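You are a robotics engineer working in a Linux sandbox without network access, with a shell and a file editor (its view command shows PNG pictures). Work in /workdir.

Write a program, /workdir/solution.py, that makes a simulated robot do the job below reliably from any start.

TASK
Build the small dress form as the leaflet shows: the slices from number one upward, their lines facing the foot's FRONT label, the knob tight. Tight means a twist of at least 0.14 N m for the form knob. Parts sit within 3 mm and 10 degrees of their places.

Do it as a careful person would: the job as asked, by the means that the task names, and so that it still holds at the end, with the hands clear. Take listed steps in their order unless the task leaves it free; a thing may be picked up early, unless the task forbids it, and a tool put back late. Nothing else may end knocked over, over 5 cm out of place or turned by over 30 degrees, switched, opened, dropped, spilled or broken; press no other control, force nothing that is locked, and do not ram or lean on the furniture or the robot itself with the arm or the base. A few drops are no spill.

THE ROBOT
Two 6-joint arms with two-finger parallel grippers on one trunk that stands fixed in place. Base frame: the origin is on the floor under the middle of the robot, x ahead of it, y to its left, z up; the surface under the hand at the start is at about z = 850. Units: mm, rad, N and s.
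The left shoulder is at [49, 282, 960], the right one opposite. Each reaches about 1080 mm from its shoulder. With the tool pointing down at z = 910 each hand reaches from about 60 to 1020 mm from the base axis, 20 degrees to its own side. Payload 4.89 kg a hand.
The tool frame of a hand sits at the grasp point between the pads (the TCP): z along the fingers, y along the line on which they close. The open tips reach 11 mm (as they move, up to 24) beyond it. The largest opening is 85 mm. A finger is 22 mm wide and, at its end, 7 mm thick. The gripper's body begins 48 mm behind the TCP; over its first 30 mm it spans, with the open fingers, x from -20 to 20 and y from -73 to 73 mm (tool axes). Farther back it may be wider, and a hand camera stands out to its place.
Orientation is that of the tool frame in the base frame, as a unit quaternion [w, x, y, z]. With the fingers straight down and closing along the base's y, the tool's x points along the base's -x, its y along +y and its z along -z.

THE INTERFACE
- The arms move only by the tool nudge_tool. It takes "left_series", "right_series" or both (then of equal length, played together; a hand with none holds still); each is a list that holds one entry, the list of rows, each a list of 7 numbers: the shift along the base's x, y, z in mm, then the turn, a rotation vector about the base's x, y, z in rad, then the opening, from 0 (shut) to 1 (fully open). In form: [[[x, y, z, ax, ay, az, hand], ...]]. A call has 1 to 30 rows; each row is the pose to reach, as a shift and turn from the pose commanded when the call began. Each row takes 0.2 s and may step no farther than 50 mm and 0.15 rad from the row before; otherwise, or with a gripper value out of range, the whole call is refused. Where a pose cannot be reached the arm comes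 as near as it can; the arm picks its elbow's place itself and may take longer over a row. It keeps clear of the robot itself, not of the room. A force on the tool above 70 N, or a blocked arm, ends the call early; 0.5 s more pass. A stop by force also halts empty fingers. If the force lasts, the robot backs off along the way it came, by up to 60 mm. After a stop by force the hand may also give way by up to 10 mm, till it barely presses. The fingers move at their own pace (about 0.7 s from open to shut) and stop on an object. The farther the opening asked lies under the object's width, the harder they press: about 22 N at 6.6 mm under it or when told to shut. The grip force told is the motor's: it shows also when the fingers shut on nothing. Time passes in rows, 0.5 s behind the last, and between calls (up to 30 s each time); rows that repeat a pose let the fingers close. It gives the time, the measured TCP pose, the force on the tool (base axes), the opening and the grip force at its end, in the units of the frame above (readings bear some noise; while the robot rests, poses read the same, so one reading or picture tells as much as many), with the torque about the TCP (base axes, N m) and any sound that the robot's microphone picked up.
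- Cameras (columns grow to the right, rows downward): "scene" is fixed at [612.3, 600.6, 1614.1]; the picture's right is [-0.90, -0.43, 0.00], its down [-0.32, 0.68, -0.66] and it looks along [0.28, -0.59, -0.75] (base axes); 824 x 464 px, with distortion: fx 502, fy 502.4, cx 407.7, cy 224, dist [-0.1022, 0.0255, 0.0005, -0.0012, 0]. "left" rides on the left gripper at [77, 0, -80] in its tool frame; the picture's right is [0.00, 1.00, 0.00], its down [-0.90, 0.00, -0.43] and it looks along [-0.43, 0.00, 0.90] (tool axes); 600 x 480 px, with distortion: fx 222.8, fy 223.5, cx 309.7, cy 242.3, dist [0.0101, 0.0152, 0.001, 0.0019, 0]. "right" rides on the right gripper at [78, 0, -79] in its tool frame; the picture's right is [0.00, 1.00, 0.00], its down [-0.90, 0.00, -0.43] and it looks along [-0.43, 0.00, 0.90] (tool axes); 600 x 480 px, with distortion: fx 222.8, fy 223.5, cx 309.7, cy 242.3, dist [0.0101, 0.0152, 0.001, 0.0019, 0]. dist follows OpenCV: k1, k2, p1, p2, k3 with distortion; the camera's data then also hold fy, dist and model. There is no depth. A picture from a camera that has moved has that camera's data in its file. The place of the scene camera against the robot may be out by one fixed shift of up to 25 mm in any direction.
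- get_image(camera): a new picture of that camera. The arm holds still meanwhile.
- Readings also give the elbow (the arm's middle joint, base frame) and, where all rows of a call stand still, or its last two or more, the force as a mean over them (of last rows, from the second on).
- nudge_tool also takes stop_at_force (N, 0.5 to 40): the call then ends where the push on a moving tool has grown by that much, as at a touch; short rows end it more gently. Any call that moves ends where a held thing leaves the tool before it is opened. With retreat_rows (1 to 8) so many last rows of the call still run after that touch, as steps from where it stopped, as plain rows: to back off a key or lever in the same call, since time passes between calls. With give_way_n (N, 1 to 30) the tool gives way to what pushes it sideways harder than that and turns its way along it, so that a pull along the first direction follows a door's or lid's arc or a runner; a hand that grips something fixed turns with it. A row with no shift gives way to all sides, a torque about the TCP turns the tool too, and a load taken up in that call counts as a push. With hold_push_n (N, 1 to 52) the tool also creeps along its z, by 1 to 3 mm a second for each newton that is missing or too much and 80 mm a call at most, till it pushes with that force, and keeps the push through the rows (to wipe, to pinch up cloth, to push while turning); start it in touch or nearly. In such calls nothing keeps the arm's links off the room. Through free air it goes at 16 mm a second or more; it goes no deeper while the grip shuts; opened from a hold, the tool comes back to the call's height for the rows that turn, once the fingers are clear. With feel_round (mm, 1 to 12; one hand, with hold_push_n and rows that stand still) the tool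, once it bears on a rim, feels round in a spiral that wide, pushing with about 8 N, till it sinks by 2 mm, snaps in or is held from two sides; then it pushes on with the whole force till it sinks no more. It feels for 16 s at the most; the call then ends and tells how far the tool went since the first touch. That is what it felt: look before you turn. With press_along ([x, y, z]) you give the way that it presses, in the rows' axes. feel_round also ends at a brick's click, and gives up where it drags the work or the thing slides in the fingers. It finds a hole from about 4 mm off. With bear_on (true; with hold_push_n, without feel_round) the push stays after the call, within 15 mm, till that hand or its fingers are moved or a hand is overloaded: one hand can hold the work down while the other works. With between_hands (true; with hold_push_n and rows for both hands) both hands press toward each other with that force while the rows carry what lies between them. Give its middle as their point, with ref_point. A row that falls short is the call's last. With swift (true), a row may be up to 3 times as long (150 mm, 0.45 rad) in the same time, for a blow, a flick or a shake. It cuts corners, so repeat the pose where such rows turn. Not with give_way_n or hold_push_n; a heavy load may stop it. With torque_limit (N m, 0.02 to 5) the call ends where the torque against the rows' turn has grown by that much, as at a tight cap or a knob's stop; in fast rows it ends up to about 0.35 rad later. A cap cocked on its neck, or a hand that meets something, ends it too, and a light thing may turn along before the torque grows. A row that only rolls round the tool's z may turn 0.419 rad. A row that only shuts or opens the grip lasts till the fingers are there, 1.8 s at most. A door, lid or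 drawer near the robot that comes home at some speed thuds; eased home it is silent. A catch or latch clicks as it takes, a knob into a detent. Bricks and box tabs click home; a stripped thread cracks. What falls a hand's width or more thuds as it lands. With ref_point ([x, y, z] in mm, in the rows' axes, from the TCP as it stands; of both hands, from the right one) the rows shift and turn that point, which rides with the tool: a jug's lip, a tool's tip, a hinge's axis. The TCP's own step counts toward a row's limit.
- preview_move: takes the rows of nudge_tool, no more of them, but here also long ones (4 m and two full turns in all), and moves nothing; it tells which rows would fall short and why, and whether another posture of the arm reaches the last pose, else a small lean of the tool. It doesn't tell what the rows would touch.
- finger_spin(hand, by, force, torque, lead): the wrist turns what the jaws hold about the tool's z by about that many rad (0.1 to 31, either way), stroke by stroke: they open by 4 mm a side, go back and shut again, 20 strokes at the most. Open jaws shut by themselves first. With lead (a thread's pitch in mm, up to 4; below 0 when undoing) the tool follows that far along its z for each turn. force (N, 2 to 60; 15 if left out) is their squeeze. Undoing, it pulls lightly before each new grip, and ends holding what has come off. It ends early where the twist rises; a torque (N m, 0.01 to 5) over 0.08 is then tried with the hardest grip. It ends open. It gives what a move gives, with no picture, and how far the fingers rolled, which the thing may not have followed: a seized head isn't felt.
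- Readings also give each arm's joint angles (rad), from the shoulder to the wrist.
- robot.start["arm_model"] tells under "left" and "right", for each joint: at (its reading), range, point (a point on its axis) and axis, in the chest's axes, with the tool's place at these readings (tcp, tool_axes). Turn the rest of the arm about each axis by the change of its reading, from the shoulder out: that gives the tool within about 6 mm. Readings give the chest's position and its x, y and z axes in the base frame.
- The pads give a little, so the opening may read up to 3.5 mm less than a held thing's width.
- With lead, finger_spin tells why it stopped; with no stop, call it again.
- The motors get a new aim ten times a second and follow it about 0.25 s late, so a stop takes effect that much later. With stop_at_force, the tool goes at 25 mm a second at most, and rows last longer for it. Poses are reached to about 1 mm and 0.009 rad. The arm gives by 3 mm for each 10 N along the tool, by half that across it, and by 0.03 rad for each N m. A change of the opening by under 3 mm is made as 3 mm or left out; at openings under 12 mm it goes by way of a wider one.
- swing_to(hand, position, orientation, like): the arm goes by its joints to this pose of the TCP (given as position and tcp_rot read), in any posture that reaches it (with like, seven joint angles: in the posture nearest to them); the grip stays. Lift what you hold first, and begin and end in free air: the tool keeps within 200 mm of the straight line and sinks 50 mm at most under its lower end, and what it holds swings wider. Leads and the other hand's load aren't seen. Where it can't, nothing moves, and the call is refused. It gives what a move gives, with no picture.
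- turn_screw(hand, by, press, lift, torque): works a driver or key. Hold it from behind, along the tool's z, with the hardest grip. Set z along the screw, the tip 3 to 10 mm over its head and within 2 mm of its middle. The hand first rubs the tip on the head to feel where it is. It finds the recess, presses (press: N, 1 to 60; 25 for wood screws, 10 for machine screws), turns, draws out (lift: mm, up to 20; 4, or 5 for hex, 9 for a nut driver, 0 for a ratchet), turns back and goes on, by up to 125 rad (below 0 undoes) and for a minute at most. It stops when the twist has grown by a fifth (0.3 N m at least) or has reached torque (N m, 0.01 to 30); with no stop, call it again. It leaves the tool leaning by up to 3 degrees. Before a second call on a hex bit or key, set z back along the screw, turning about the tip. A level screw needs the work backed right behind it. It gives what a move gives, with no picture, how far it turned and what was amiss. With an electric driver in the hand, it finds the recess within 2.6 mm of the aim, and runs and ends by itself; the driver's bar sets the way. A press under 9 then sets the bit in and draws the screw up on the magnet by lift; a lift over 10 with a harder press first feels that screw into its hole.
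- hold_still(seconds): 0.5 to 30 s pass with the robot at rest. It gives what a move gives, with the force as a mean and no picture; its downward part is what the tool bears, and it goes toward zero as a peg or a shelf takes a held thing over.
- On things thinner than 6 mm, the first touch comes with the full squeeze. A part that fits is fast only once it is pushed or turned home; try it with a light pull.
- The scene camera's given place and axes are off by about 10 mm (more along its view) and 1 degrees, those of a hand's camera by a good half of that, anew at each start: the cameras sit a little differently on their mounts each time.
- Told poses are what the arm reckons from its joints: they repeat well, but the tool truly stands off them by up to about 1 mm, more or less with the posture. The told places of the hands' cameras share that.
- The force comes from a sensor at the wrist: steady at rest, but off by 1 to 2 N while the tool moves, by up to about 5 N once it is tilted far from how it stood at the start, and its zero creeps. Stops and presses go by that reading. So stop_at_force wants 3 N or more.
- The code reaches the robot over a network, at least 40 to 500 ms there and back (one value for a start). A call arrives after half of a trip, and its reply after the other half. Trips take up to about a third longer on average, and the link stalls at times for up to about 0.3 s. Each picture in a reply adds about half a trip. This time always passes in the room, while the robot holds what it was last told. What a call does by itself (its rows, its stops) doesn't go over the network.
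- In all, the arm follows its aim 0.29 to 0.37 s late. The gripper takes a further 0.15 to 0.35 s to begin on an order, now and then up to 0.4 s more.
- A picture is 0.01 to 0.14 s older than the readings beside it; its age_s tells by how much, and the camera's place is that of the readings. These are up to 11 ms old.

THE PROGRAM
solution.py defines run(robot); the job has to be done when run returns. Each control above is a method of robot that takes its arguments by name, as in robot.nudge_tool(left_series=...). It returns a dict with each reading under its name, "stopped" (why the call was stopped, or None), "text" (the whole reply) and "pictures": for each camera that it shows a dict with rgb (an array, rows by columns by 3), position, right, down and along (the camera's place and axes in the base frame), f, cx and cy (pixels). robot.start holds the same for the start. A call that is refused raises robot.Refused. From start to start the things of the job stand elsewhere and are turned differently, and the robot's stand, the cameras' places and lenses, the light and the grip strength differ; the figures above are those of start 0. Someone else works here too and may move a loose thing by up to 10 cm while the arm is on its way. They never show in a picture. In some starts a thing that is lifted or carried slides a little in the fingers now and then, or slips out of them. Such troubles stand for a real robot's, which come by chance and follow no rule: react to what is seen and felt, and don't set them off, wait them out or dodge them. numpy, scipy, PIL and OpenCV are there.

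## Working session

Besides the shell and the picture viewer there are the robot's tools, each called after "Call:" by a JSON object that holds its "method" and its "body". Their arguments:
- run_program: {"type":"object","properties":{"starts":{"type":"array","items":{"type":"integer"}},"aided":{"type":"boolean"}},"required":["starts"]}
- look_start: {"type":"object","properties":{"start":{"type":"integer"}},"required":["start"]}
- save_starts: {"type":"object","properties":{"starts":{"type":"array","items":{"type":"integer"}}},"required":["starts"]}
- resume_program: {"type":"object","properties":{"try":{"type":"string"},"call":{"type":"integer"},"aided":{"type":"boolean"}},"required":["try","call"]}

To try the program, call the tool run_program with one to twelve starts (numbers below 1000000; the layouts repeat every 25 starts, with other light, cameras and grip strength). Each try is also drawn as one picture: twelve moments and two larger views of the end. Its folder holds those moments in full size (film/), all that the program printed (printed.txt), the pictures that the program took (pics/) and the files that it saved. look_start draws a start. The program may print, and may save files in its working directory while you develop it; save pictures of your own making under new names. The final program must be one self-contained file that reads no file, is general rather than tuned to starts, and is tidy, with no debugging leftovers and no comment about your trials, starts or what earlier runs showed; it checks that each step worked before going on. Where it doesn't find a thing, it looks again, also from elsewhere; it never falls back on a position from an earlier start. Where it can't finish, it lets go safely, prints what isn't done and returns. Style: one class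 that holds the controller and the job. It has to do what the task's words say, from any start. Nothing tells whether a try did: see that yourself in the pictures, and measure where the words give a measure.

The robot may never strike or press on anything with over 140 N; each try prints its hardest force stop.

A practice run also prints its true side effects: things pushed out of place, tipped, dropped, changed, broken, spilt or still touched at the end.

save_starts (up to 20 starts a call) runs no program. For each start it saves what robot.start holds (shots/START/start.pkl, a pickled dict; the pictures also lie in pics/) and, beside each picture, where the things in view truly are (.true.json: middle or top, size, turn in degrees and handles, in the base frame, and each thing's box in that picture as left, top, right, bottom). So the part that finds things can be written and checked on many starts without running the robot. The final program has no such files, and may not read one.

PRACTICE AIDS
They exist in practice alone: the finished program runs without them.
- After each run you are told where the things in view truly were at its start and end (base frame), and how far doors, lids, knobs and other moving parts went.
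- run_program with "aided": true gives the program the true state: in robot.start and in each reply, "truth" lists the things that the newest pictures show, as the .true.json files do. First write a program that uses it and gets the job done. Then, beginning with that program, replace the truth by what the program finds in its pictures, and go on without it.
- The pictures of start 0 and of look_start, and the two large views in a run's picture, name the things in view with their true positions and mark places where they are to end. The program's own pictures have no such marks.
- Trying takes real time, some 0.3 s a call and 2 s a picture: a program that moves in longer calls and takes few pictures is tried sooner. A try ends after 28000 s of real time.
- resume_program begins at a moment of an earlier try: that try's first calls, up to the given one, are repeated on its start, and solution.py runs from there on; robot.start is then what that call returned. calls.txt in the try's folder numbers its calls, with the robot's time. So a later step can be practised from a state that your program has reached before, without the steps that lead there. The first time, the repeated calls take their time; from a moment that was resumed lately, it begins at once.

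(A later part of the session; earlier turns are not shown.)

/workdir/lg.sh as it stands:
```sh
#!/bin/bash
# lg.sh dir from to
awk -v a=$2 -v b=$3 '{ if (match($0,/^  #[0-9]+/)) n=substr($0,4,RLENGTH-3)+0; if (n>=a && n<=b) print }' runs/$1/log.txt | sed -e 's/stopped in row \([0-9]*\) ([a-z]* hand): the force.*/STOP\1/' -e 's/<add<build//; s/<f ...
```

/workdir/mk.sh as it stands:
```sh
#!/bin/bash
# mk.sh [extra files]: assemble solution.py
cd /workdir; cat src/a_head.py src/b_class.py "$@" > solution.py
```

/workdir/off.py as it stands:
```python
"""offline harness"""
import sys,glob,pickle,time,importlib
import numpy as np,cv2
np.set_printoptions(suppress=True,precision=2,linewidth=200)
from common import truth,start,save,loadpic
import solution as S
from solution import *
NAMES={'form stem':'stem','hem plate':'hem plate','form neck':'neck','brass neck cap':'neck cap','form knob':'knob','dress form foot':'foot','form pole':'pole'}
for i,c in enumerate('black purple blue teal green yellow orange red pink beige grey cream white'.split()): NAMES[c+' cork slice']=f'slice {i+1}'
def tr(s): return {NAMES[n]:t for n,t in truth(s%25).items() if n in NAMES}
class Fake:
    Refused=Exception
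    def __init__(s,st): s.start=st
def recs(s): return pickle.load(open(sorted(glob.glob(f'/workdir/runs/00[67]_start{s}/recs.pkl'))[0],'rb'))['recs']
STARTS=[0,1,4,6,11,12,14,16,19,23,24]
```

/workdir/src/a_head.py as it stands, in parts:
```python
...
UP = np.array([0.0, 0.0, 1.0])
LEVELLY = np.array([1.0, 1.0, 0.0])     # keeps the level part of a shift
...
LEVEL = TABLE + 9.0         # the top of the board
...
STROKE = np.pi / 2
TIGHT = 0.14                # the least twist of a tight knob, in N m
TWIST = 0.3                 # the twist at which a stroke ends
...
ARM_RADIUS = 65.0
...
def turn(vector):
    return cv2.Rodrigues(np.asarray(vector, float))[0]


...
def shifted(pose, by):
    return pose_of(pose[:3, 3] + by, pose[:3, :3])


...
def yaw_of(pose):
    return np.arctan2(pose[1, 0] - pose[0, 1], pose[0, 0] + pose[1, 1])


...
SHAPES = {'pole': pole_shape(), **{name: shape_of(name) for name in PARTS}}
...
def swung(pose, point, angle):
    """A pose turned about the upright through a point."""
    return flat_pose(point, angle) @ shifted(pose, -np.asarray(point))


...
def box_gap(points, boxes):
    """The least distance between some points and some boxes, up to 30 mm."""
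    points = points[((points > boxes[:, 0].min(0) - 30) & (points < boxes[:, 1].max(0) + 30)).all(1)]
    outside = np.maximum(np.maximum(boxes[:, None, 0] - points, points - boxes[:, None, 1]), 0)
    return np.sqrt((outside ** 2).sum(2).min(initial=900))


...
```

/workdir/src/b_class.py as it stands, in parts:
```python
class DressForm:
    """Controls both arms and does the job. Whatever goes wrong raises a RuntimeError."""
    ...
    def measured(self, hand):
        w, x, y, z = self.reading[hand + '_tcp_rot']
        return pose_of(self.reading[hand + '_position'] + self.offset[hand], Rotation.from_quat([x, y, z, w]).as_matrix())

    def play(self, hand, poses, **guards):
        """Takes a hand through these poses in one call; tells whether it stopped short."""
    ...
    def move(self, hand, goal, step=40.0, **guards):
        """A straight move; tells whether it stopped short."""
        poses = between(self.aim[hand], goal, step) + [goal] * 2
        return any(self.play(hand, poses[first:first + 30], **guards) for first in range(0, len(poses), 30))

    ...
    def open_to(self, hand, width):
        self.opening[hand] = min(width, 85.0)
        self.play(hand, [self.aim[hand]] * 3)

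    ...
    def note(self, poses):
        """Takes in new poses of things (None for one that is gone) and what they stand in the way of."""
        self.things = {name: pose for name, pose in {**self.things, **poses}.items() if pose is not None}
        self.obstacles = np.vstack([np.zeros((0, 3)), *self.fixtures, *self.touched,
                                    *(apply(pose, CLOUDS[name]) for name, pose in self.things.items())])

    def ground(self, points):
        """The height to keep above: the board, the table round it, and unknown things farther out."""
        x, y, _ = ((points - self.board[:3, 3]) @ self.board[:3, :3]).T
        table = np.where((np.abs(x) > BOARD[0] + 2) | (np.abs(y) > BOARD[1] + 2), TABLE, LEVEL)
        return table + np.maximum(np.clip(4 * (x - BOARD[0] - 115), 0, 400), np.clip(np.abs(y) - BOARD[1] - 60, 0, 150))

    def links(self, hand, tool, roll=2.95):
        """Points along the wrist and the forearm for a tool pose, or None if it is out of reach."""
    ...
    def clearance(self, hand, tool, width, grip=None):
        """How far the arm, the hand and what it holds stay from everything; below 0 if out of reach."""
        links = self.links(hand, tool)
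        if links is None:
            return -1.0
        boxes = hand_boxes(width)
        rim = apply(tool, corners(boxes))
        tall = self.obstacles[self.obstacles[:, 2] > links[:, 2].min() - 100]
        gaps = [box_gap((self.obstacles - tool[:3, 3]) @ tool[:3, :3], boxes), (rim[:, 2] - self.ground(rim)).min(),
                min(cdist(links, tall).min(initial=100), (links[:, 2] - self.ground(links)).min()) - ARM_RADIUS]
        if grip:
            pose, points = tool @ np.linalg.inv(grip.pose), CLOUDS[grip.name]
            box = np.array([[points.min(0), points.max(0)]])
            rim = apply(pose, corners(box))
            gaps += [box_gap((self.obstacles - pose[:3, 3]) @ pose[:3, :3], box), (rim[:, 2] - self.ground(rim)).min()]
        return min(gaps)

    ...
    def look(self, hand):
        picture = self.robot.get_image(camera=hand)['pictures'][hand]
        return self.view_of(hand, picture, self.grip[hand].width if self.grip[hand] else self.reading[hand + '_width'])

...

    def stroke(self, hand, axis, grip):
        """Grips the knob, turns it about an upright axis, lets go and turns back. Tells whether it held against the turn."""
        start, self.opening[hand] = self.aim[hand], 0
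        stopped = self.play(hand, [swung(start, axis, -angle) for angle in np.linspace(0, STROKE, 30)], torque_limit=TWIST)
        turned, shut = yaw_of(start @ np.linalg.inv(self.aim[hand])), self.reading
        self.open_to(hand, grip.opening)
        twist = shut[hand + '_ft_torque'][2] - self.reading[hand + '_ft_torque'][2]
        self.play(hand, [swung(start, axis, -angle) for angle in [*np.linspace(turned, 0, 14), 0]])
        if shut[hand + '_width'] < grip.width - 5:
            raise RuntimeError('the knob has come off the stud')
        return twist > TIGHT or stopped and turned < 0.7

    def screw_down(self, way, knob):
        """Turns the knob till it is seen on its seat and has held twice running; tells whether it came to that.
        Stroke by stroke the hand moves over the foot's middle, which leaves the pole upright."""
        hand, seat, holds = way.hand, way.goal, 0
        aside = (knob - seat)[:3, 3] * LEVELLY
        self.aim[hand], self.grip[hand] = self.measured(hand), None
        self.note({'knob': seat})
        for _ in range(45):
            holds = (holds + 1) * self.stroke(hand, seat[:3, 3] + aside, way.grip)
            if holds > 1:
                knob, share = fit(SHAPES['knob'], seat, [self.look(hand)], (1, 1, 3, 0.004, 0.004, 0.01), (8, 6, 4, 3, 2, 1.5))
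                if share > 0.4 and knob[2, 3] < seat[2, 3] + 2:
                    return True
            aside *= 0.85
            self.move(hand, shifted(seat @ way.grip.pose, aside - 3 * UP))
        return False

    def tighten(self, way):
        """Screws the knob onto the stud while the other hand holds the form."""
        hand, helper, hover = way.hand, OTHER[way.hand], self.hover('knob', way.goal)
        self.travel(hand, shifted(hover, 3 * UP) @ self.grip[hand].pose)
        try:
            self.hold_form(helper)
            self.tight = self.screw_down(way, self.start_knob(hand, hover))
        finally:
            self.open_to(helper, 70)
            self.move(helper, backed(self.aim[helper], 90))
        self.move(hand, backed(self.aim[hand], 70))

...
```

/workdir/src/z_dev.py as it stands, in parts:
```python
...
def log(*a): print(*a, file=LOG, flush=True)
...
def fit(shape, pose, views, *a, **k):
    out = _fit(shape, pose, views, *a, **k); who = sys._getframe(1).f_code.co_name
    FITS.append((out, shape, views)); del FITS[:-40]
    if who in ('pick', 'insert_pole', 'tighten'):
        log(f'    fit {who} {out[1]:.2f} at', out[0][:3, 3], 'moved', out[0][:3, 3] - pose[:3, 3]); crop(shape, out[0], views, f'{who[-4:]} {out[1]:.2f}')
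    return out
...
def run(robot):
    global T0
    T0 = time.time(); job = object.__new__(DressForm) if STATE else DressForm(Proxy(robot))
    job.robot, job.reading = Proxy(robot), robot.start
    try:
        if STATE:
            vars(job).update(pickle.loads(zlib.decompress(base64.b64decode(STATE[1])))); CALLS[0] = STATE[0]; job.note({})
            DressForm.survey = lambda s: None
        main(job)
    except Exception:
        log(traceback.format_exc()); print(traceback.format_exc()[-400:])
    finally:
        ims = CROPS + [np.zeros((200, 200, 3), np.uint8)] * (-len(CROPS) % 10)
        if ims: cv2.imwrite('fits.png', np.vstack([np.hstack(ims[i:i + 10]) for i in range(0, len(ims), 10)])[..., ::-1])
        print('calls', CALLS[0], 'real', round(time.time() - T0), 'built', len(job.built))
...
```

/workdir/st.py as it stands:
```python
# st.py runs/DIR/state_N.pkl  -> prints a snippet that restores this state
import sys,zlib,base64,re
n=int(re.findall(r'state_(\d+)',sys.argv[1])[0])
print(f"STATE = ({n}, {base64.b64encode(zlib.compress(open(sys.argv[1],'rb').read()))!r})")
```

```bash
cd /workdir && python3 - <<'E'
b=open('src/b_class.py').read()
o=b[b.index("        tall = self.obstacles["):b.index("        if grip:\n            pose, points")]
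n='''        tall = self.obstacles[self.obstacles[:, 2] > links[:, 2].min() - 120]
        spans = cdist(links, tall) - 20 * (tall[:, 2] > LEVEL + 45)
        gaps = [box_gap((self.obstacles - tool[:3, 3]) @ tool[:3, :3], boxes), (rim[:, 2] - self.ground(rim)).min(),
                min(spans.min(initial=100), (links[:, 2] - self.ground(links)).min()) - ARM_RADIUS]
'''
b=b.replace(o,n); open('src/b_class.py','w').write(b)
E
./mk.sh; OMP_NUM_THREADS=1 python3 dry.py 2>&1 | sed 's/worker one add//g; s/REACH left \[[^]]*\] \[[^]]*\]  thread/R/g; s/ hold 9.7 0.7//; s/ views16 pole:r30//' | cut -c1-260
```

```text
0 17s 402c stem:l-35> hem plate:l48n s4:l0> s6:l25> s8:l25> s12:l25> neck:r55 (route 3 3s) neck cap:l55 knob:r-42 views9
1 17s 381c hem plate:l48n (route 3 1s) (route 3 3s) s5:r48 (route 2 2s) s8:l25> s12:l25> s13:r0> neck:r55 neck cap:l55 knob:r-42 views9
2 19s 372c (route 3 5s) hem plate:r55 s4:l48 (route 2 4s) s8:l48 s11:r25> s12:l48 s13:r25> neck:r55 neck cap:l55 knob:r-42 views9
3 14s 384c stem:l-25> hem plate:r55 (route 3 2s) s5:r25> s7:r48 s9:r48 neck:r25> neck:r55 neck cap:l55 knob:r-42 views10
4 13s 361c stem:l0> hem plate:l55n (route 3 5s) s4:l48 neck:r55 neck cap:l55 knob:r-42 views10
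5 15s 380c stem:l-25> hem plate:l55 s5:r0> s6:l48n (route 3 2s) (route 3 3s) s13:r0> neck:r55 neck cap:l55 knob:r-42 views8
6 13s 382c stem:l25> hem plate:l55 s3:r48 s9:r48 (route 2 1s) (route 3 1s) neck:r25> neck:r55 neck cap:l25> neck cap:l55 knob:r-42 views10
7 11s 381c hem plate:l55 s1:r0> s1:l55 s2:l0> s5:r25> s9:r48 s12:l48 neck:r48 neck cap:l55 knob:r-42 views10
8 20s 426c hem plate:l55n (route 3 3s) s2:l25> s2:r55 s4:l25> s4:l60 (route 4 1s) s8:l25> s8:l60 R s9:r48 s10:l25> s10:l60 R s11:r48 s12:r40> (route 2 2s) s12:r55 s13:r0> neck:r55 neck cap:l55> neck cap:l55 knob:r-42 views9
9 16s 381c hem plate:r55 (route 2 1s) s1:r0> s5:l55 (route 3 4s) s9:r48 s10:l25> s13:r0> neck:r48 neck cap:l55 knob:r-42 views8
10 19s 387c hem plate:r55 (route 3 2s) s4:l48 s5:r25>[2s] s10:l25> (route 3 2s) neck:r25> neck:r55 neck cap:l55 knob:r-42 views10
11 19s 399c (route 4 2s) hem plate:l55 s4:l48 s8:l25>[2s] s9:r0> s11:r25> neck:r25> (route 3 2s) neck:r55 neck cap:l55 knob:r-42 views10
12 22s 423c stem:l25> hem plate:r55 (route 3 4s) s2:l25> s4:l25> s8:l25> s12:l25> s13:r0> neck:r55 neck cap:l25> (route 2 2s) neck cap:l55 knob:r-42 views9
13 9s 356c hem plate:l55 s4:l48 s8:l48 R s9:r48 s12:l48 R s13:r0> neck:r55 neck cap:l55 knob:r-42 views8
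14 16s 380c stem:l-35> find hem plate:l55 (route 2 5s) s4:l0> s8:l25> s8:l48 s9:r48 s12:l48 R neck:r55 neck cap:r55 knob:r-42 views8
15 20s 367c (route 4 2s) hem plate:l55 s4:l48 s8:l48 (route 3 4s) (route 3 4s) s13:r25> neck:r55 neck cap:l55 knob:r-42 views10
16 19s 388c hem plate:l55 s3:r48 s5:r25>[2s] s9:r48 s12:l48 s13:r25> neck:r55 (route 3 1s) (route 4 3s) neck cap:l25> (route 2 3s) neck cap:l55 knob:r-42 views10
17 11s 379c stem:l40> hem plate:l55 s2:l0> s3:r48 s4:l0> s7:r48 s9:r48 neck:r48 neck cap:l55 knob:r-42 views10
18 21s 424c stem:l-25> hem plate:r55 (route 3 5s) s1:r0> s4:l25> s5:r25> s8:l25> s12:l25> neck:r25> neck:r55 neck cap:r55 knob:r-42 views9
19 12s 386c hem plate:l55 s2:l25n> s5:r0> s9:r48 s10:l25n> s13:r0> neck:r55 neck cap:l55 knob:r-42 views8
20 13s 363c views16 pole:r40 stem:r55 (route 4 4s) hem plate:l55 s4:l48 s7:r48 neck:r55 neck cap:l40> neck cap:l55 knob:r-42 views10
21 12s 373c hem plate:l48 s5:r25> s6:l48 s9:r48 neck:r55 neck cap:l25> (route 3 1s) neck cap:l55 knob:r-42 views10
22 19s 356c stem:r55 (route 3 7s) hem plate:l55 (route 3 1s) s4:l48 (route 3 2s) s12:l48 neck:r48 neck cap:l55 knob:r-42 views10
23 13s 360c stem:l-25> hem plate:l55n (route 3 4s) neck:r55 neck cap:l55 knob:r-42 views9
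24 12s 362c hem plate:l55 s9:r48 s13:r0> neck:r48 (route 3 2s) neck cap:l55 knob:r-42 views10
```

```bash
cd /workdir && grep -n "== add knob" runs/026_start121/log.txt | head -1; n=$(grep "== add knob" runs/026_start121/log.txt | head -1 | sed 's/.*#\([0-9]*\) .*/\1/'); python3 st.py runs/026_start121/state_$n.pkl > src/state.py
sed -i 's/CALLS\[0\] = STATE\[0\]; job.note({})/CALLS[0] = STATE[0]; job.touched = []; job.tight = False; job.fixtures = job.fixtures if isinstance(job.fixtures, list) else [job.fixtures]; job.note({})/; s/_wrap(.steady.); /_wrap("hold_form"); /; s/if who in (.pick., .insert_pole., .tighten.)/if who in ("pick", "insert_pole", "screw_down")/' src/z_dev.py
cat > src/x3.py <<'E'
_sd = DressForm.screw_down
def screw_down(job, way, knob):
    ok = _sd(job, way, knob); h = way.hand; ax = way.goal[:3, 3]; log('RESULT', ok)
    job.look('left'); job.robot.get_image(camera='scene')
    if ok:
        start = swung(job.aim[h], ax, -0.8); job.play(h, [swung(start, ax, a) for a in np.linspace(0.8, 0, 9)] + [start] * 2)
        job.open_to(h, 42); job.open_to(h, 0)
        for k in range(1, 12):
            job.play(h, [swung(start, ax, 0.04 * k)] * 3)
        job.open_to(h, 42); job.open_to(h, 42)
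    return ok
DressForm.screw_down = screw_down
E
./mk.sh src/z_dev.py src/state.py src/x3.py; echo $n
```

```text
650:== add knob #467 real 1593s
467
```

Call:
{"method": "resume_program", "body": {"try": "026_start121", "call": 467}}

```text
start 121: the simulator could not run this start; take another
```

```bash
cd /workdir && ls -t runs | head -5; wc -l solution.py; for s in 114 102 124; do grep "== add knob" runs/026_start$s/log.txt | head -1; done; uptime
```

```text
027_start121
026_start121
026_start114
026_start102
026_start122
1520 solution.py
== add knob #558 real 1798s
== add knob #483 real 1820s
== add knob #419 real 1322s
 07:01:18 up 10:48,  0 users,  load average: 0.08, 0.02, 0.01
```

```bash
cd /workdir && ls -la runs/027_start121 | head; tail -3 runs/027_start121/calls.txt 2>/dev/null; python3 st.py runs/026_start124/state_419.pkl > src/state.py; ./mk.sh src/z_dev.py src/state.py src/x3.py; python3 -c "import solution"
```

```text
total 136
drwxr-xr-x  4 agent agent  4096 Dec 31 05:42 .
drwxr-xr-x 48 agent agent  4096 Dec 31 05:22 ..
drwxr-xr-x  2 agent agent  4096 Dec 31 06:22 .link
-rw-r--r--  1 agent agent 14050 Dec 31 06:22 log.txt
drwxr-xr-x  2 agent agent  4096 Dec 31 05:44 pics
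-rw-r--r--  1 agent agent     0 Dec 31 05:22 printed.txt
-rw-r--r--  1 agent agent 88175 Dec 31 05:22 solution.py
-rw-r--r--  1 agent agent 15814 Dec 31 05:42 state_467.pkl
```

```bash
cd /workdir && ./lg.sh 027_start121 467 700 T | cut -c1-175 | awk 'NR<=50 || /stroke/ {print}' | head -110; ls -la --time-style=full-iso runs/027_start121/pics | tail -4
```

```text
 #468 989s go<pick l [ 450. 400. 1150.1] F [ 0.6 0.3 -0.6] T [0.05, 0.08, 0.02] w 48.8 
 #469 993s go<pick r [ 849.6 -149.8 941. ] F [-2. 3.3 0.7] T [-0.38, -0.26, -0.39] w 41.6 
 fit pick 1.00 at [ 856.3 -148.9 884. ] moved [-1.5 -0.6 -0. ]
 #471 994s pick r [ 847.5 -150.6 911.4] F [-2.5 3.1 0.5] T [-0.36, -0.18, -0.35] w 41.6 
 #472 996s pick r [ 847.5 -150.5 886.1] F [-2.7 3. 0.9] T [-0.39, -0.17, -0.36] w 41.6 
 #473 998s open_to<pick<fetch r [ 847.5 -150.5 886.2] F [-2.6 3.1 0.9] T [-0.39, -0.15, -0.35] w 26.5 
 #474 1000s rise<pick<fetch r [ 847.8 -150.3 941. ] F [-2.8 2.9 0.5] T [-0.34, -0.24, -0.38] w 26.5 
 #475 1002s go<tighten r [ 847.4 -150.7 1169.3] F [-2.6 3.1 0.5] T [-0.39, -0.22, -0.42] w 26.5 
 #476 1005s go<tighten r [ 800.9 13.1 1169.3] F [-1.7 2.7 -1.3] T [-0.15, -0.09, -0.24] w 26.5 
== hold_form left #476 real 25s
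 #477 1010s go<hold_form<tighten l [801.5 125.2 997.4] F [2.8 1. 0.6] T [0.08, 0.0, -0.32] w 70.0 
 #478 1015s hold_form<tighten<add l [802.5 35.8 997.5] F [2.2 1.4 0.2] T [0.03, -0.01, -0.28] w 70.0 
 #479 1017s open_to<hold_form<tighten l [802.4 36. 997.6] F [2.2 1.3 1.8] T [-0.06, -0.02, -0.28] w 43.6 
 #480 1021s go<start_knob<tighten r [ 795.7 23.9 1169.5] F [-2.1 2.1 1. ] T [-0.26, -0.13, -0.2] w 26.5 
 load 0.85 [ 805.9 21.8 1166.2] moved [ 1.6 0.3 -1. ] turn [ 0. 0. -0.]
 #482 1026s go<start_knob<tighten r [ 801.6 11.1 1170.5] F [-2. 2.8 -1.3] T [-0.12, -0.13, -0.28] w 26.5 
 load 0.96 [ 806.2 24.5 1166.9] moved [ 1.1 2.1 -0.7] turn [-0. 0. -0.]
 top 0.71 [ 802.7 23.3 1125. ] off [-1.2 1.6]
 #484 1027s start_knob<tighten<add r [ 798.8 10.6 1165. ] F [-1.6 2.5 -1.3] T [-0.13, -0.1, -0.23] w 26.5 
 #485 1030s rise<start_knob<tighten r [ 798.9 10.9 1160. ] F [-1.7 2.6 -0.5] T [-0.15, -0.12, -0.28] w 26.5 STOP10
 #486 1031s rise<start_knob<tighten r [ 799.2 10.7 1163. ] F [-1.7 2.4 -1.5] T [-0.09, -0.1, -0.28] w 26.5 
 #487 1032s start_knob<tighten<add r [ 800.1 10.1 1164.9] F [-1.7 2.8 -1.5] T [-0.18, -0.1, -0.28] w 26.5 
 #488 1035s rise<start_knob<tighten r [ 799.8 10.2 1160.2] F [-1.6 2.6 -0.6] T [-0.17, -0.15, -0.27] w 26.5 STOP9
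 #489 1036s rise<start_knob<tighten r [ 799.8 10.5 1163. ] F [-2.1 2.8 -1.6] T [-0.15, -0.19, -0.33] w 26.5 
 #490 1037s start_knob<tighten<add r [ 799.7 11.6 1164.7] F [-1.7 2.7 -1.4] T [-0.16, -0.11, -0.26] w 26.5 
 #491 1041s rise<start_knob<tighten r [ 799.6 11.8 1154.9] F [-1.4 2.4 -0.8] T [-0.22, -0.14, -0.25] w 26.5 
 #492 1048s stroke<screw_down<screw_down r [ 791.1 27.1 1154.8] F [-0.7 1.2 1.5] T [-0.26, -0.27, -0.13] w 26.8 
 #493 1049s open_to<stroke<screw_down r [ 791. 27.1 1154.8] F [-2.1 1.7 1.1] T [-0.24, -0.19, -0.16] w 41.9 
 #494 1053s stroke<screw_down<screw_down r [ 799.5 12. 1155. ] F [-2.3 2.5 -1.3] T [-0.14, -0.19, -0.31] w 41.9 
 #495 1054s screw_down<screw_down<tighten r [ 800.5 15.1 1147. ] F [-2. 2.5 -1.2] T [-0.15, -0.15, -0.29] w 41.9 
 #496 1062s stroke<screw_down<screw_down r [ 794.8 26.4 1146.9] F [-0.8 1. 1.6] T [-0.29, -0.23, -0.15] w 26.5 
 #497 1063s open_to<stroke<screw_down r [ 794.8 26.3 1147. ] F [-2. 1.9 1.4] T [-0.26, -0.12, -0.18] w 41.6 
 #498 1067s stroke<screw_down<screw_down r [ 800.9 15.1 1147. ] F [-2. 2.4 -1.3] T [-0.14, -0.14, -0.29] w 41.6 
 #499 1068s screw_down<screw_down<tighten r [ 800.8 15.2 1147. ] F [-1.8 2.4 -1.3] T [-0.13, -0.14, -0.29] w 41.6 
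 #500 1076s stroke<screw_down<screw_down r [ 794.6 26.3 1146.7] F [-1.1 1.1 1.7] T [-0.27, -0.24, -0.14] w 26.5 
 #501 1078s open_to<stroke<screw_down r [ 794.6 26.3 1146.7] F [-2. 1.9 1.6] T [-0.27, -0.13, -0.21] w 41.9 
 #502 1081s stroke<screw_down<screw_down r [ 800.5 15.1 1146.7] F [-1.9 2.3 -1.5] T [-0.09, -0.15, -0.28] w 41.6 
 #503 1083s screw_down<screw_down<tighten r [ 800.5 15.1 1146.8] F [-1.9 2.5 -1.4] T [-0.09, -0.15, -0.27] w 41.6 
 #504 1090s stroke<screw_down<screw_down r [ 795.2 25.1 1146.7] F [-1.4 1.7 1.7] T [-0.32, -0.29, -0.14] w 26.8 
 #505 1092s open_to<stroke<screw_down r [ 794.1 25.5 1146.6] F [-2. 2. 1.4] T [-0.23, -0.12, -0.18] w 41.9 
 #506 1095s stroke<screw_down<screw_down r [ 799.9 14.3 1147.1] F [-1.8 2.4 -1.1] T [-0.14, -0.13, -0.27] w 41.9 
 #507 1097s screw_down<screw_down<tighten r [ 799.8 14.3 1147.2] F [-2.2 2.3 -1.2] T [-0.1, -0.14, -0.3] w 41.9 
 #508 1104s stroke<screw_down<screw_down r [ 794.4 25.3 1146.4] F [-1.5 1.8 1.7] T [-0.29, -0.26, -0.18] w 26.8 
 #509 1106s open_to<stroke<screw_down r [ 794.5 25.2 1146.4] F [-2.1 2.1 1.2] T [-0.26, -0.15, -0.2] w 41.9 
 #510 1109s stroke<screw_down<screw_down r [ 800.8 14.1 1146.8] F [-1.8 2.4 -1.5] T [-0.12, -0.15, -0.26] w 41.9 
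 #511 1111s screw_down<screw_down<tighten r [ 800.7 14.1 1146.8] F [-1.9 2.5 -1.5] T [-0.12, -0.15, -0.25] w 41.9 
 #512 1118s stroke<screw_down<screw_down r [ 794.7 25.7 1146.8] F [-2.1 2.2 1.4] T [-0.3, -0.28, -0.22] w 26.8 
 #513 1120s open_to<stroke<screw_down r [ 794.9 25.6 1146.8] F [-2.6 2.4 1.3] T [-0.28, -0.18, -0.22] w 41.9 
 #514 1124s stroke<screw_down<screw_down r [ 801.2 14.1 1146.6] F [-2. 2.8 -1.2] T [-0.2, -0.16, -0.31] w 41.9 
 #515 1125s screw_down<screw_down<tighten r [ 801.2 14.2 1146.8] F [-2.2 2.8 -1.4] T [-0.19, -0.18, -0.32] w 41.9 
 #516 1132s stroke<screw_down<screw_down r [ 795.1 25.4 1146.7] F [-2.1 1.8 1.2] T [-0.32, -0.27, -0.16] w 26.8 
 #517 1134s open_to<stroke<screw_down r [ 795.2 25.2 1146.7] F [-2.3 1.9 0.9] T [-0.23, -0.23, -0.16] w 41.9 
 #518 1137s stroke<screw_down<screw_down r [ 801. 13.7 1147.1] F [-2.3 2.8 -1.6] T [-0.15, -0.2, -0.36] w 41.9 
 #520 1146s stroke<screw_down<screw_down r [ 794.9 24.6 1147.1] F [-2.3 2.1 1.4] T [-0.24, -0.23, -0.11] w 26.8 
 #521 1148s open_to<stroke<screw_down r [ 794.9 24.6 1147. ] F [-2.5 2.1 1.3] T [-0.25, -0.15, -0.16] w 41.9 
 #522 1152s stroke<screw_down<screw_down r [ 801. 13.7 1146.6] F [-1.9 2.9 -1.4] T [-0.18, -0.14, -0.28] w 41.9 
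 #524 1160s stroke<screw_down<screw_down r [ 795. 24.7 1146.5] F [-1.5 1.7 1.5] T [-0.3, -0.23, -0.15] w 26.8 
 #525 1162s open_to<stroke<screw_down r [ 795.3 24.8 1146.5] F [-2.4 2.2 1.2] T [-0.27, -0.17, -0.17] w 41.9 
 #526 1166s stroke<screw_down<screw_down r [ 801.2 13.6 1147. ] F [-2.1 2.7 -1.2] T [-0.2, -0.17, -0.32] w 41.9 
 #528 1174s stroke<screw_down<screw_down r [ 794.9 25.4 1146.8] F [-1.5 1.6 1.5] T [-0.3, -0.23, -0.13] w 26.8 
 #529 1176s open_to<stroke<screw_down r [ 794.9 25.3 1146.8] F [-2.2 2. 1.3] T [-0.25, -0.17, -0.14] w 41.9 
 #530 1180s stroke<screw_down<screw_down r [ 801. 13.9 1146.6] F [-2.2 2.4 -1. ] T [-0.16, -0.17, -0.31] w 41.9 
 #532 1188s stroke<screw_down<screw_down r [ 795. 24.7 1146.5] F [-1.9 2.1 1.5] T [-0.33, -0.26, -0.18] w 26.8 
 #533 1190s open_to<stroke<screw_down r [ 794.9 24.7 1146.4] F [-2.5 2.3 1.3] T [-0.3, -0.19, -0.19] w 41.9 
 #534 1194s stroke<screw_down<screw_down r [ 800.9 13.9 1146.6] F [-2.5 2.8 -1.4] T [-0.18, -0.19, -0.35] w 41.9 
 #536 1202s stroke<screw_down<screw_down r [ 795. 24.8 1146.1] F [-1.3 1.6 1.5] T [-0.3, -0.23, -0.15] w 26.8 
 #537 1204s open_to<stroke<screw_down r [ 795. 24.8 1146.2] F [-2.2 2. 1.3] T [-0.24, -0.17, -0.16] w 41.9 
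 #538 1207s stroke<screw_down<screw_down r [ 800.7 13.3 1146.9] F [-2.1 2.9 -1.5] T [-0.18, -0.17, -0.31] w 41.9 
 #540 1216s stroke<screw_down<screw_down r [ 795.4 24.6 1147.1] F [-2.2 2.1 1.7] T [-0.31, -0.17, -0.15] w 26.8 
 #541 1218s open_to<stroke<screw_down r [ 795.3 24.6 1147.1] F [-2.6 2.2 1.1] T [-0.27, -0.22, -0.17] w 41.9 
 #542 1222s stroke<screw_down<screw_down r [ 801.2 13.2 1146.8] F [-2.3 2.9 -1.2] T [-0.19, -0.19, -0.31] w 41.9 
 #544 1230s stroke<screw_down<screw_down r [ 794.8 24.2 1146.7] F [-1.5 2.1 1.8] T [-0.27, -0.24, -0.14] w 26.8 
 #545 1232s open_to<stroke<screw_down r [ 794.7 24.3 1146.7] F [-2.5 2.2 1.4] T [-0.26, -0.2, -0.16] w 41.9 
 #546 1236s stroke<screw_down<screw_down r [ 800.9 13. 1147.1] F [-2.1 2.8 -1.3] T [-0.17, -0.16, -0.3] w 41.9 
 #548 1244s stroke<screw_down<screw_down r [ 795.2 24.1 1146.9] F [-2.6 2.7 1.5] T [-0.3, -0.24, -0.16] w 26.8 
 #549 1246s open_to<stroke<screw_down r [ 795.2 24.1 1146.9] F [-2.5 2.5 1.2] T [-0.27, -0.21, -0.17] w 41.9 
 #550 1250s stroke<screw_down<screw_down r [ 800.9 12.9 1146.9] F [-1.9 2.6 -1.3] T [-0.17, -0.17, -0.28] w 41.9 
 #552 1258s stroke<screw_down<screw_down r [ 795.5 24.4 1146.9] F [-2.7 2.3 1.5] T [-0.26, -0.17, -0.14] w 26.8 
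 #553 1260s open_to<stroke<screw_down r [ 795.5 24.4 1146.9] F [-2.5 2.2 1.4] T [-0.27, -0.18, -0.16] w 41.9 
 #554 1264s stroke<screw_down<screw_down r [ 800.2 13. 1146.5] F [-2.2 2.7 -1.3] T [-0.16, -0.17, -0.31] w 41.9 
 #556 1272s stroke<screw_down<screw_down r [ 795.4 24.2 1146.6] F [-2.5 2.6 1.6] T [-0.28, -0.23, -0.15] w 26.8 
 #557 1274s open_to<stroke<screw_down r [ 795.3 24.1 1146.5] F [-2.7 2.3 1.1] T [-0.27, -0.23, -0.15] w 41.9 
 #558 1278s stroke<screw_down<screw_down r [ 800.5 13.5 1146.9] F [-2. 2.8 -1.8] T [-0.15, -0.18, -0.31] w 41.9 
 #560 1286s stroke<screw_down<screw_down r [ 794.7 24.6 1146.8] F [-1.2 1.8 1.8] T [-0.29, -0.2, -0.15] w 26.5 
 #561 1288s open_to<stroke<screw_down r [ 794.8 24.6 1146.8] F [-2.3 2.1 1.3] T [-0.25, -0.16, -0.16] w 41.9 
 #562 1292s stroke<screw_down<screw_down r [ 801. 13.3 1146.5] F [-2.2 2.7 -1.5] T [-0.15, -0.18, -0.29] w 41.9 
 #564 1301s stroke<screw_down<screw_down r [ 795. 24.1 1146.6] F [-1.6 2.4 1.7] T [-0.3, -0.15, -0.19] w 26.5 
 #565 1302s open_to<stroke<screw_down r [ 794.5 24.3 1146.8] F [-2.1 2.4 1.4] T [-0.31, -0.12, -0.22] w 41.6 
 #566 1306s stroke<screw_down<screw_down r [ 801.2 13.2 1147. ] F [-2. 2.9 -1.1] T [-0.21, -0.15, -0.28] w 41.6 
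 #568 1315s stroke<screw_down<screw_down r [ 795. 23.9 1146.7] F [-1.3 1.7 1.4] T [-0.3, -0.23, -0.13] w 26.8 
 #569 1316s open_to<stroke<screw_down r [ 794.7 24.3 1146.7] F [-2.1 2.2 1.2] T [-0.29, -0.21, -0.16] w 41.6 
 #570 1320s stroke<screw_down<screw_down r [ 801.2 13.1 1147.6] F [-1.9 2.7 -1.7] T [-0.14, -0.16, -0.27] w 41.6 
 #572 1328s stroke<screw_down<screw_down r [ 795.4 24. 1147.1] F [-1.3 2.3 1.3] T [-0.31, -0.18, -0.2] w 26.8 
 #573 1330s open_to<stroke<screw_down r [ 795.3 24. 1147. ] F [-1.9 2.5 1.1] T [-0.31, -0.15, -0.22] w 41.6 
 #574 1334s stroke<screw_down<screw_down r [ 801.3 13.1 1147. ] F [-1.8 3. -1.6] T [-0.21, -0.14, -0.26] w 41.6 
 #576 1342s stroke<screw_down<screw_down r [ 795.2 24.2 1146.8] F [-1.8 2.2 1.7] T [-0.33, -0.18, -0.18] w 26.8 
 #577 1344s open_to<stroke<screw_down r [ 795.2 24.2 1146.8] F [-2.2 2.5 1.3] T [-0.31, -0.15, -0.21] w 41.6 
 #578 1348s stroke<screw_down<screw_down r [ 800.8 13.7 1146.6] F [-1.6 3. -1.4] T [-0.19, -0.12, -0.27] w 41.6 
 #580 1357s stroke<screw_down<screw_down r [ 794.7 24.3 1146.7] F [-0.8 2.2 1.3] T [-0.38, -0.24, -0.22] w 26.8 
 #581 1358s open_to<stroke<screw_down r [ 794.7 24.3 1146.7] F [-2. 2.6 1.1] T [-0.3, -0.16, -0.23] w 41.6 
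 #582 1362s stroke<screw_down<screw_down r [ 801.1 13.4 1146.8] F [-1.9 3.2 -1.5] T [-0.21, -0.15, -0.3] w 41.6 
 #584 1371s stroke<screw_down<screw_down r [ 795.3 23.9 1146.6] F [-1.2 2.9 1.7] T [-0.32, -0.16, -0.21] w 26.8 
 #585 1372s open_to<stroke<screw_down r [ 795.3 23.9 1146.6] F [-1.9 2.7 1.4] T [-0.32, -0.15, -0.22] w 41.6 
-rw-r--r-- 1 agent agent    272 1970-01-01 00:00:00.000000000 +0000 532_right.json
-rw-r--r-- 1 agent agent 466380 1970-01-01 00:00:00.000000000 +0000 532_right.png
-rw-r--r-- 1 agent agent    270 1970-01-01 00:00:00.000000000 +0000 534_right.json
-rw-r--r-- 1 agent agent 470200 1970-01-01 00:00:00.000000000 +0000 534_right.png
```

```bash
cd /workdir && tail -12 runs/027_start121/log.txt | cut -c1-220; ls -la --time-style=full-iso runs/027_start121/.link | head
```

```text
  #574 1334s stroke<screw_down<screw_down r [ 801.3   13.1 1147. ] F [-1.8  3.  -1.6] T [-0.21, -0.14, -0.26] w 41.6 
  #575 1335s screw_down<screw_down<tighten r [ 801.2   13.1 1147.1] F [-1.9  3.1 -1.7] T [-0.19, -0.15, -0.29] w 41.6 
  #576 1342s stroke<screw_down<screw_down r [ 795.2   24.2 1146.8] F [-1.8  2.2  1.7] T [-0.33, -0.18, -0.18] w 26.8 
  #577 1344s open_to<stroke<screw_down r [ 795.2   24.2 1146.8] F [-2.2  2.5  1.3] T [-0.31, -0.15, -0.21] w 41.6 
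  #578 1348s stroke<screw_down<screw_down r [ 800.8   13.7 1146.6] F [-1.6  3.  -1.4] T [-0.19, -0.12, -0.27] w 41.6 
  #579 1349s screw_down<screw_down<tighten r [ 800.8   13.8 1146.8] F [-1.9  3.1 -1.4] T [-0.2, -0.14, -0.29] w 41.6 
  #580 1357s stroke<screw_down<screw_down r [ 794.7   24.3 1146.7] F [-0.8  2.2  1.3] T [-0.38, -0.24, -0.22] w 26.8 
  #581 1358s open_to<stroke<screw_down r [ 794.7   24.3 1146.7] F [-2.   2.6  1.1] T [-0.3, -0.16, -0.23] w 41.6 
  #582 1362s stroke<screw_down<screw_down r [ 801.1   13.4 1146.8] F [-1.9  3.2 -1.5] T [-0.21, -0.15, -0.3] w 41.6 
  #583 1364s screw_down<screw_down<tighten r [ 801.1   13.4 1146.9] F [-2.   3.2 -1.5] T [-0.24, -0.14, -0.3] w 41.6 
  #584 1371s stroke<screw_down<screw_down r [ 795.3   23.9 1146.6] F [-1.2  2.9  1.7] T [-0.32, -0.16, -0.21] w 26.8 
  #585 1372s open_to<stroke<screw_down r [ 795.3   23.9 1146.6] F [-1.9  2.7  1.4] T [-0.32, -0.15, -0.22] w 41.6 
total 964
drwxr-xr-x 2 agent agent 4096 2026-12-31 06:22:33.564017858 +0000 .
drwxr-xr-x 4 agent agent 4096 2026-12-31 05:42:16.735902318 +0000 ..
-rw-r--r-- 1 agent agent 2328 1970-01-01 00:00:00.000000000 +0000 answer0
-rw-r--r-- 1 agent agent 1801 1970-01-01 00:00:00.000000000 +0000 answer1
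-rw-r--r-- 1 agent agent 1799 1970-01-01 00:00:00.000000000 +0000 answer10
-rw-r--r-- 1 agent agent 1799 1970-01-01 00:00:00.000000000 +0000 answer100
-rw-r--r-- 1 agent agent 1663 1970-01-01 00:00:00.000000000 +0000 answer101
-rw-r--r-- 1 agent agent 1801 1970-01-01 00:00:00.000000000 +0000 answer102
-rw-r--r-- 1 agent agent 1639 1970-01-01 00:00:00.000000000 +0000 answer103
```

```bash
cd /workdir && python3 - <<'E'
b=open('src/b_class.py').read()
i=b.index("    def stroke("); j=b.index("    def tighten(")
b=b[:i]+'''    def stroke(self, hand, axis, grip):
        """Grips the knob, turns it about an upright axis and lets go; tells whether it held against the turn."""
        start, self.opening[hand] = self.aim[hand], 0
        angles = [0, *np.linspace(0, STROKE, 17)]
        stopped = self.play(hand, [swung(start, axis, -angle) for angle in angles], torque_limit=TWIST)
        turned, shut = yaw_of(start @ np.linalg.inv(self.aim[hand])), self.reading
        self.open_to(hand, grip.opening)
        if shut[hand + '_width'] < grip.width - 5:
            raise RuntimeError('the knob has come off the stud')
        twist = shut[hand + '_ft_torque'][2] - self.reading[hand + '_ft_torque'][2]
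        return twist > TIGHT or stopped and turned < STROKE / 2

    def screw_down(self, way, knob):
        """Turns the knob till it has held twice running and is seen on its seat; tells whether it came to that.
        Stroke by stroke the hand moves over the foot's middle, which leaves the pole upright."""
        hand, seat, holds = way.hand, way.goal, 0
        aside = (knob - seat)[:3, 3] * LEVELLY
        self.aim[hand], self.grip[hand] = self.measured(hand), None
        self.note({'knob': seat})
        for _ in range(45):
            holds = (holds + 1) * self.stroke(hand, seat[:3, 3] + aside, way.grip)
            aside *= 0.85
            self.move(hand, shifted(seat @ way.grip.pose, aside - 3 * UP))
            if holds > 1:
                knob, share = fit(SHAPES['knob'], seat, [self.look(hand)], (1, 1, 3, 0.004, 0.004, 0.01), (8, 6, 4, 3, 2, 1.5))
                if share > 0.4 and knob[2, 3] < seat[2, 3] + 2:
                    return True
        return False

'''+b[j:]
open('src/b_class.py','w').write(b)
E
cat > src/x3.py <<'E'
_sd = DressForm.screw_down
def screw_down(job, way, knob):
    ok = _sd(job, way, knob); h = way.hand; ax = way.goal[:3, 3]; log('RESULT', ok)
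    if ok:
        home = job.aim[h]; start = swung(home, ax, -0.8); job.move(h, start)
        job.open_to(h, 42); job.open_to(h, 0)
        for k in range(1, 9):
            job.play(h, [swung(start, ax, 0.04 * k)] * 2)
        job.open_to(h, 42); log('AGAIN')
        for k in range(2):
            job.move(h, home); log('HOLD', job.stroke(h, ax, way.grip))
        job.move(h, home)
    return ok
DressForm.screw_down = screw_down
E
./mk.sh; OMP_NUM_THREADS=1 python3 dry.py 13 24 | cut -c1-100; ./mk.sh src/z_dev.py src/x3.py; python3 -c "import solution"
```

```text
13 10s 355c views16 pole:r30 hem plate:l55 s4:l48 s8:l48 REACH left [ 856.  -29. 1164.] [ 0.   -0.74
24 12s 361c views16 pole:r30 hem plate:l55 (route 3 1s) s9:r48 s13:r0> neck:r48 (route 3 2s) neck ca
```

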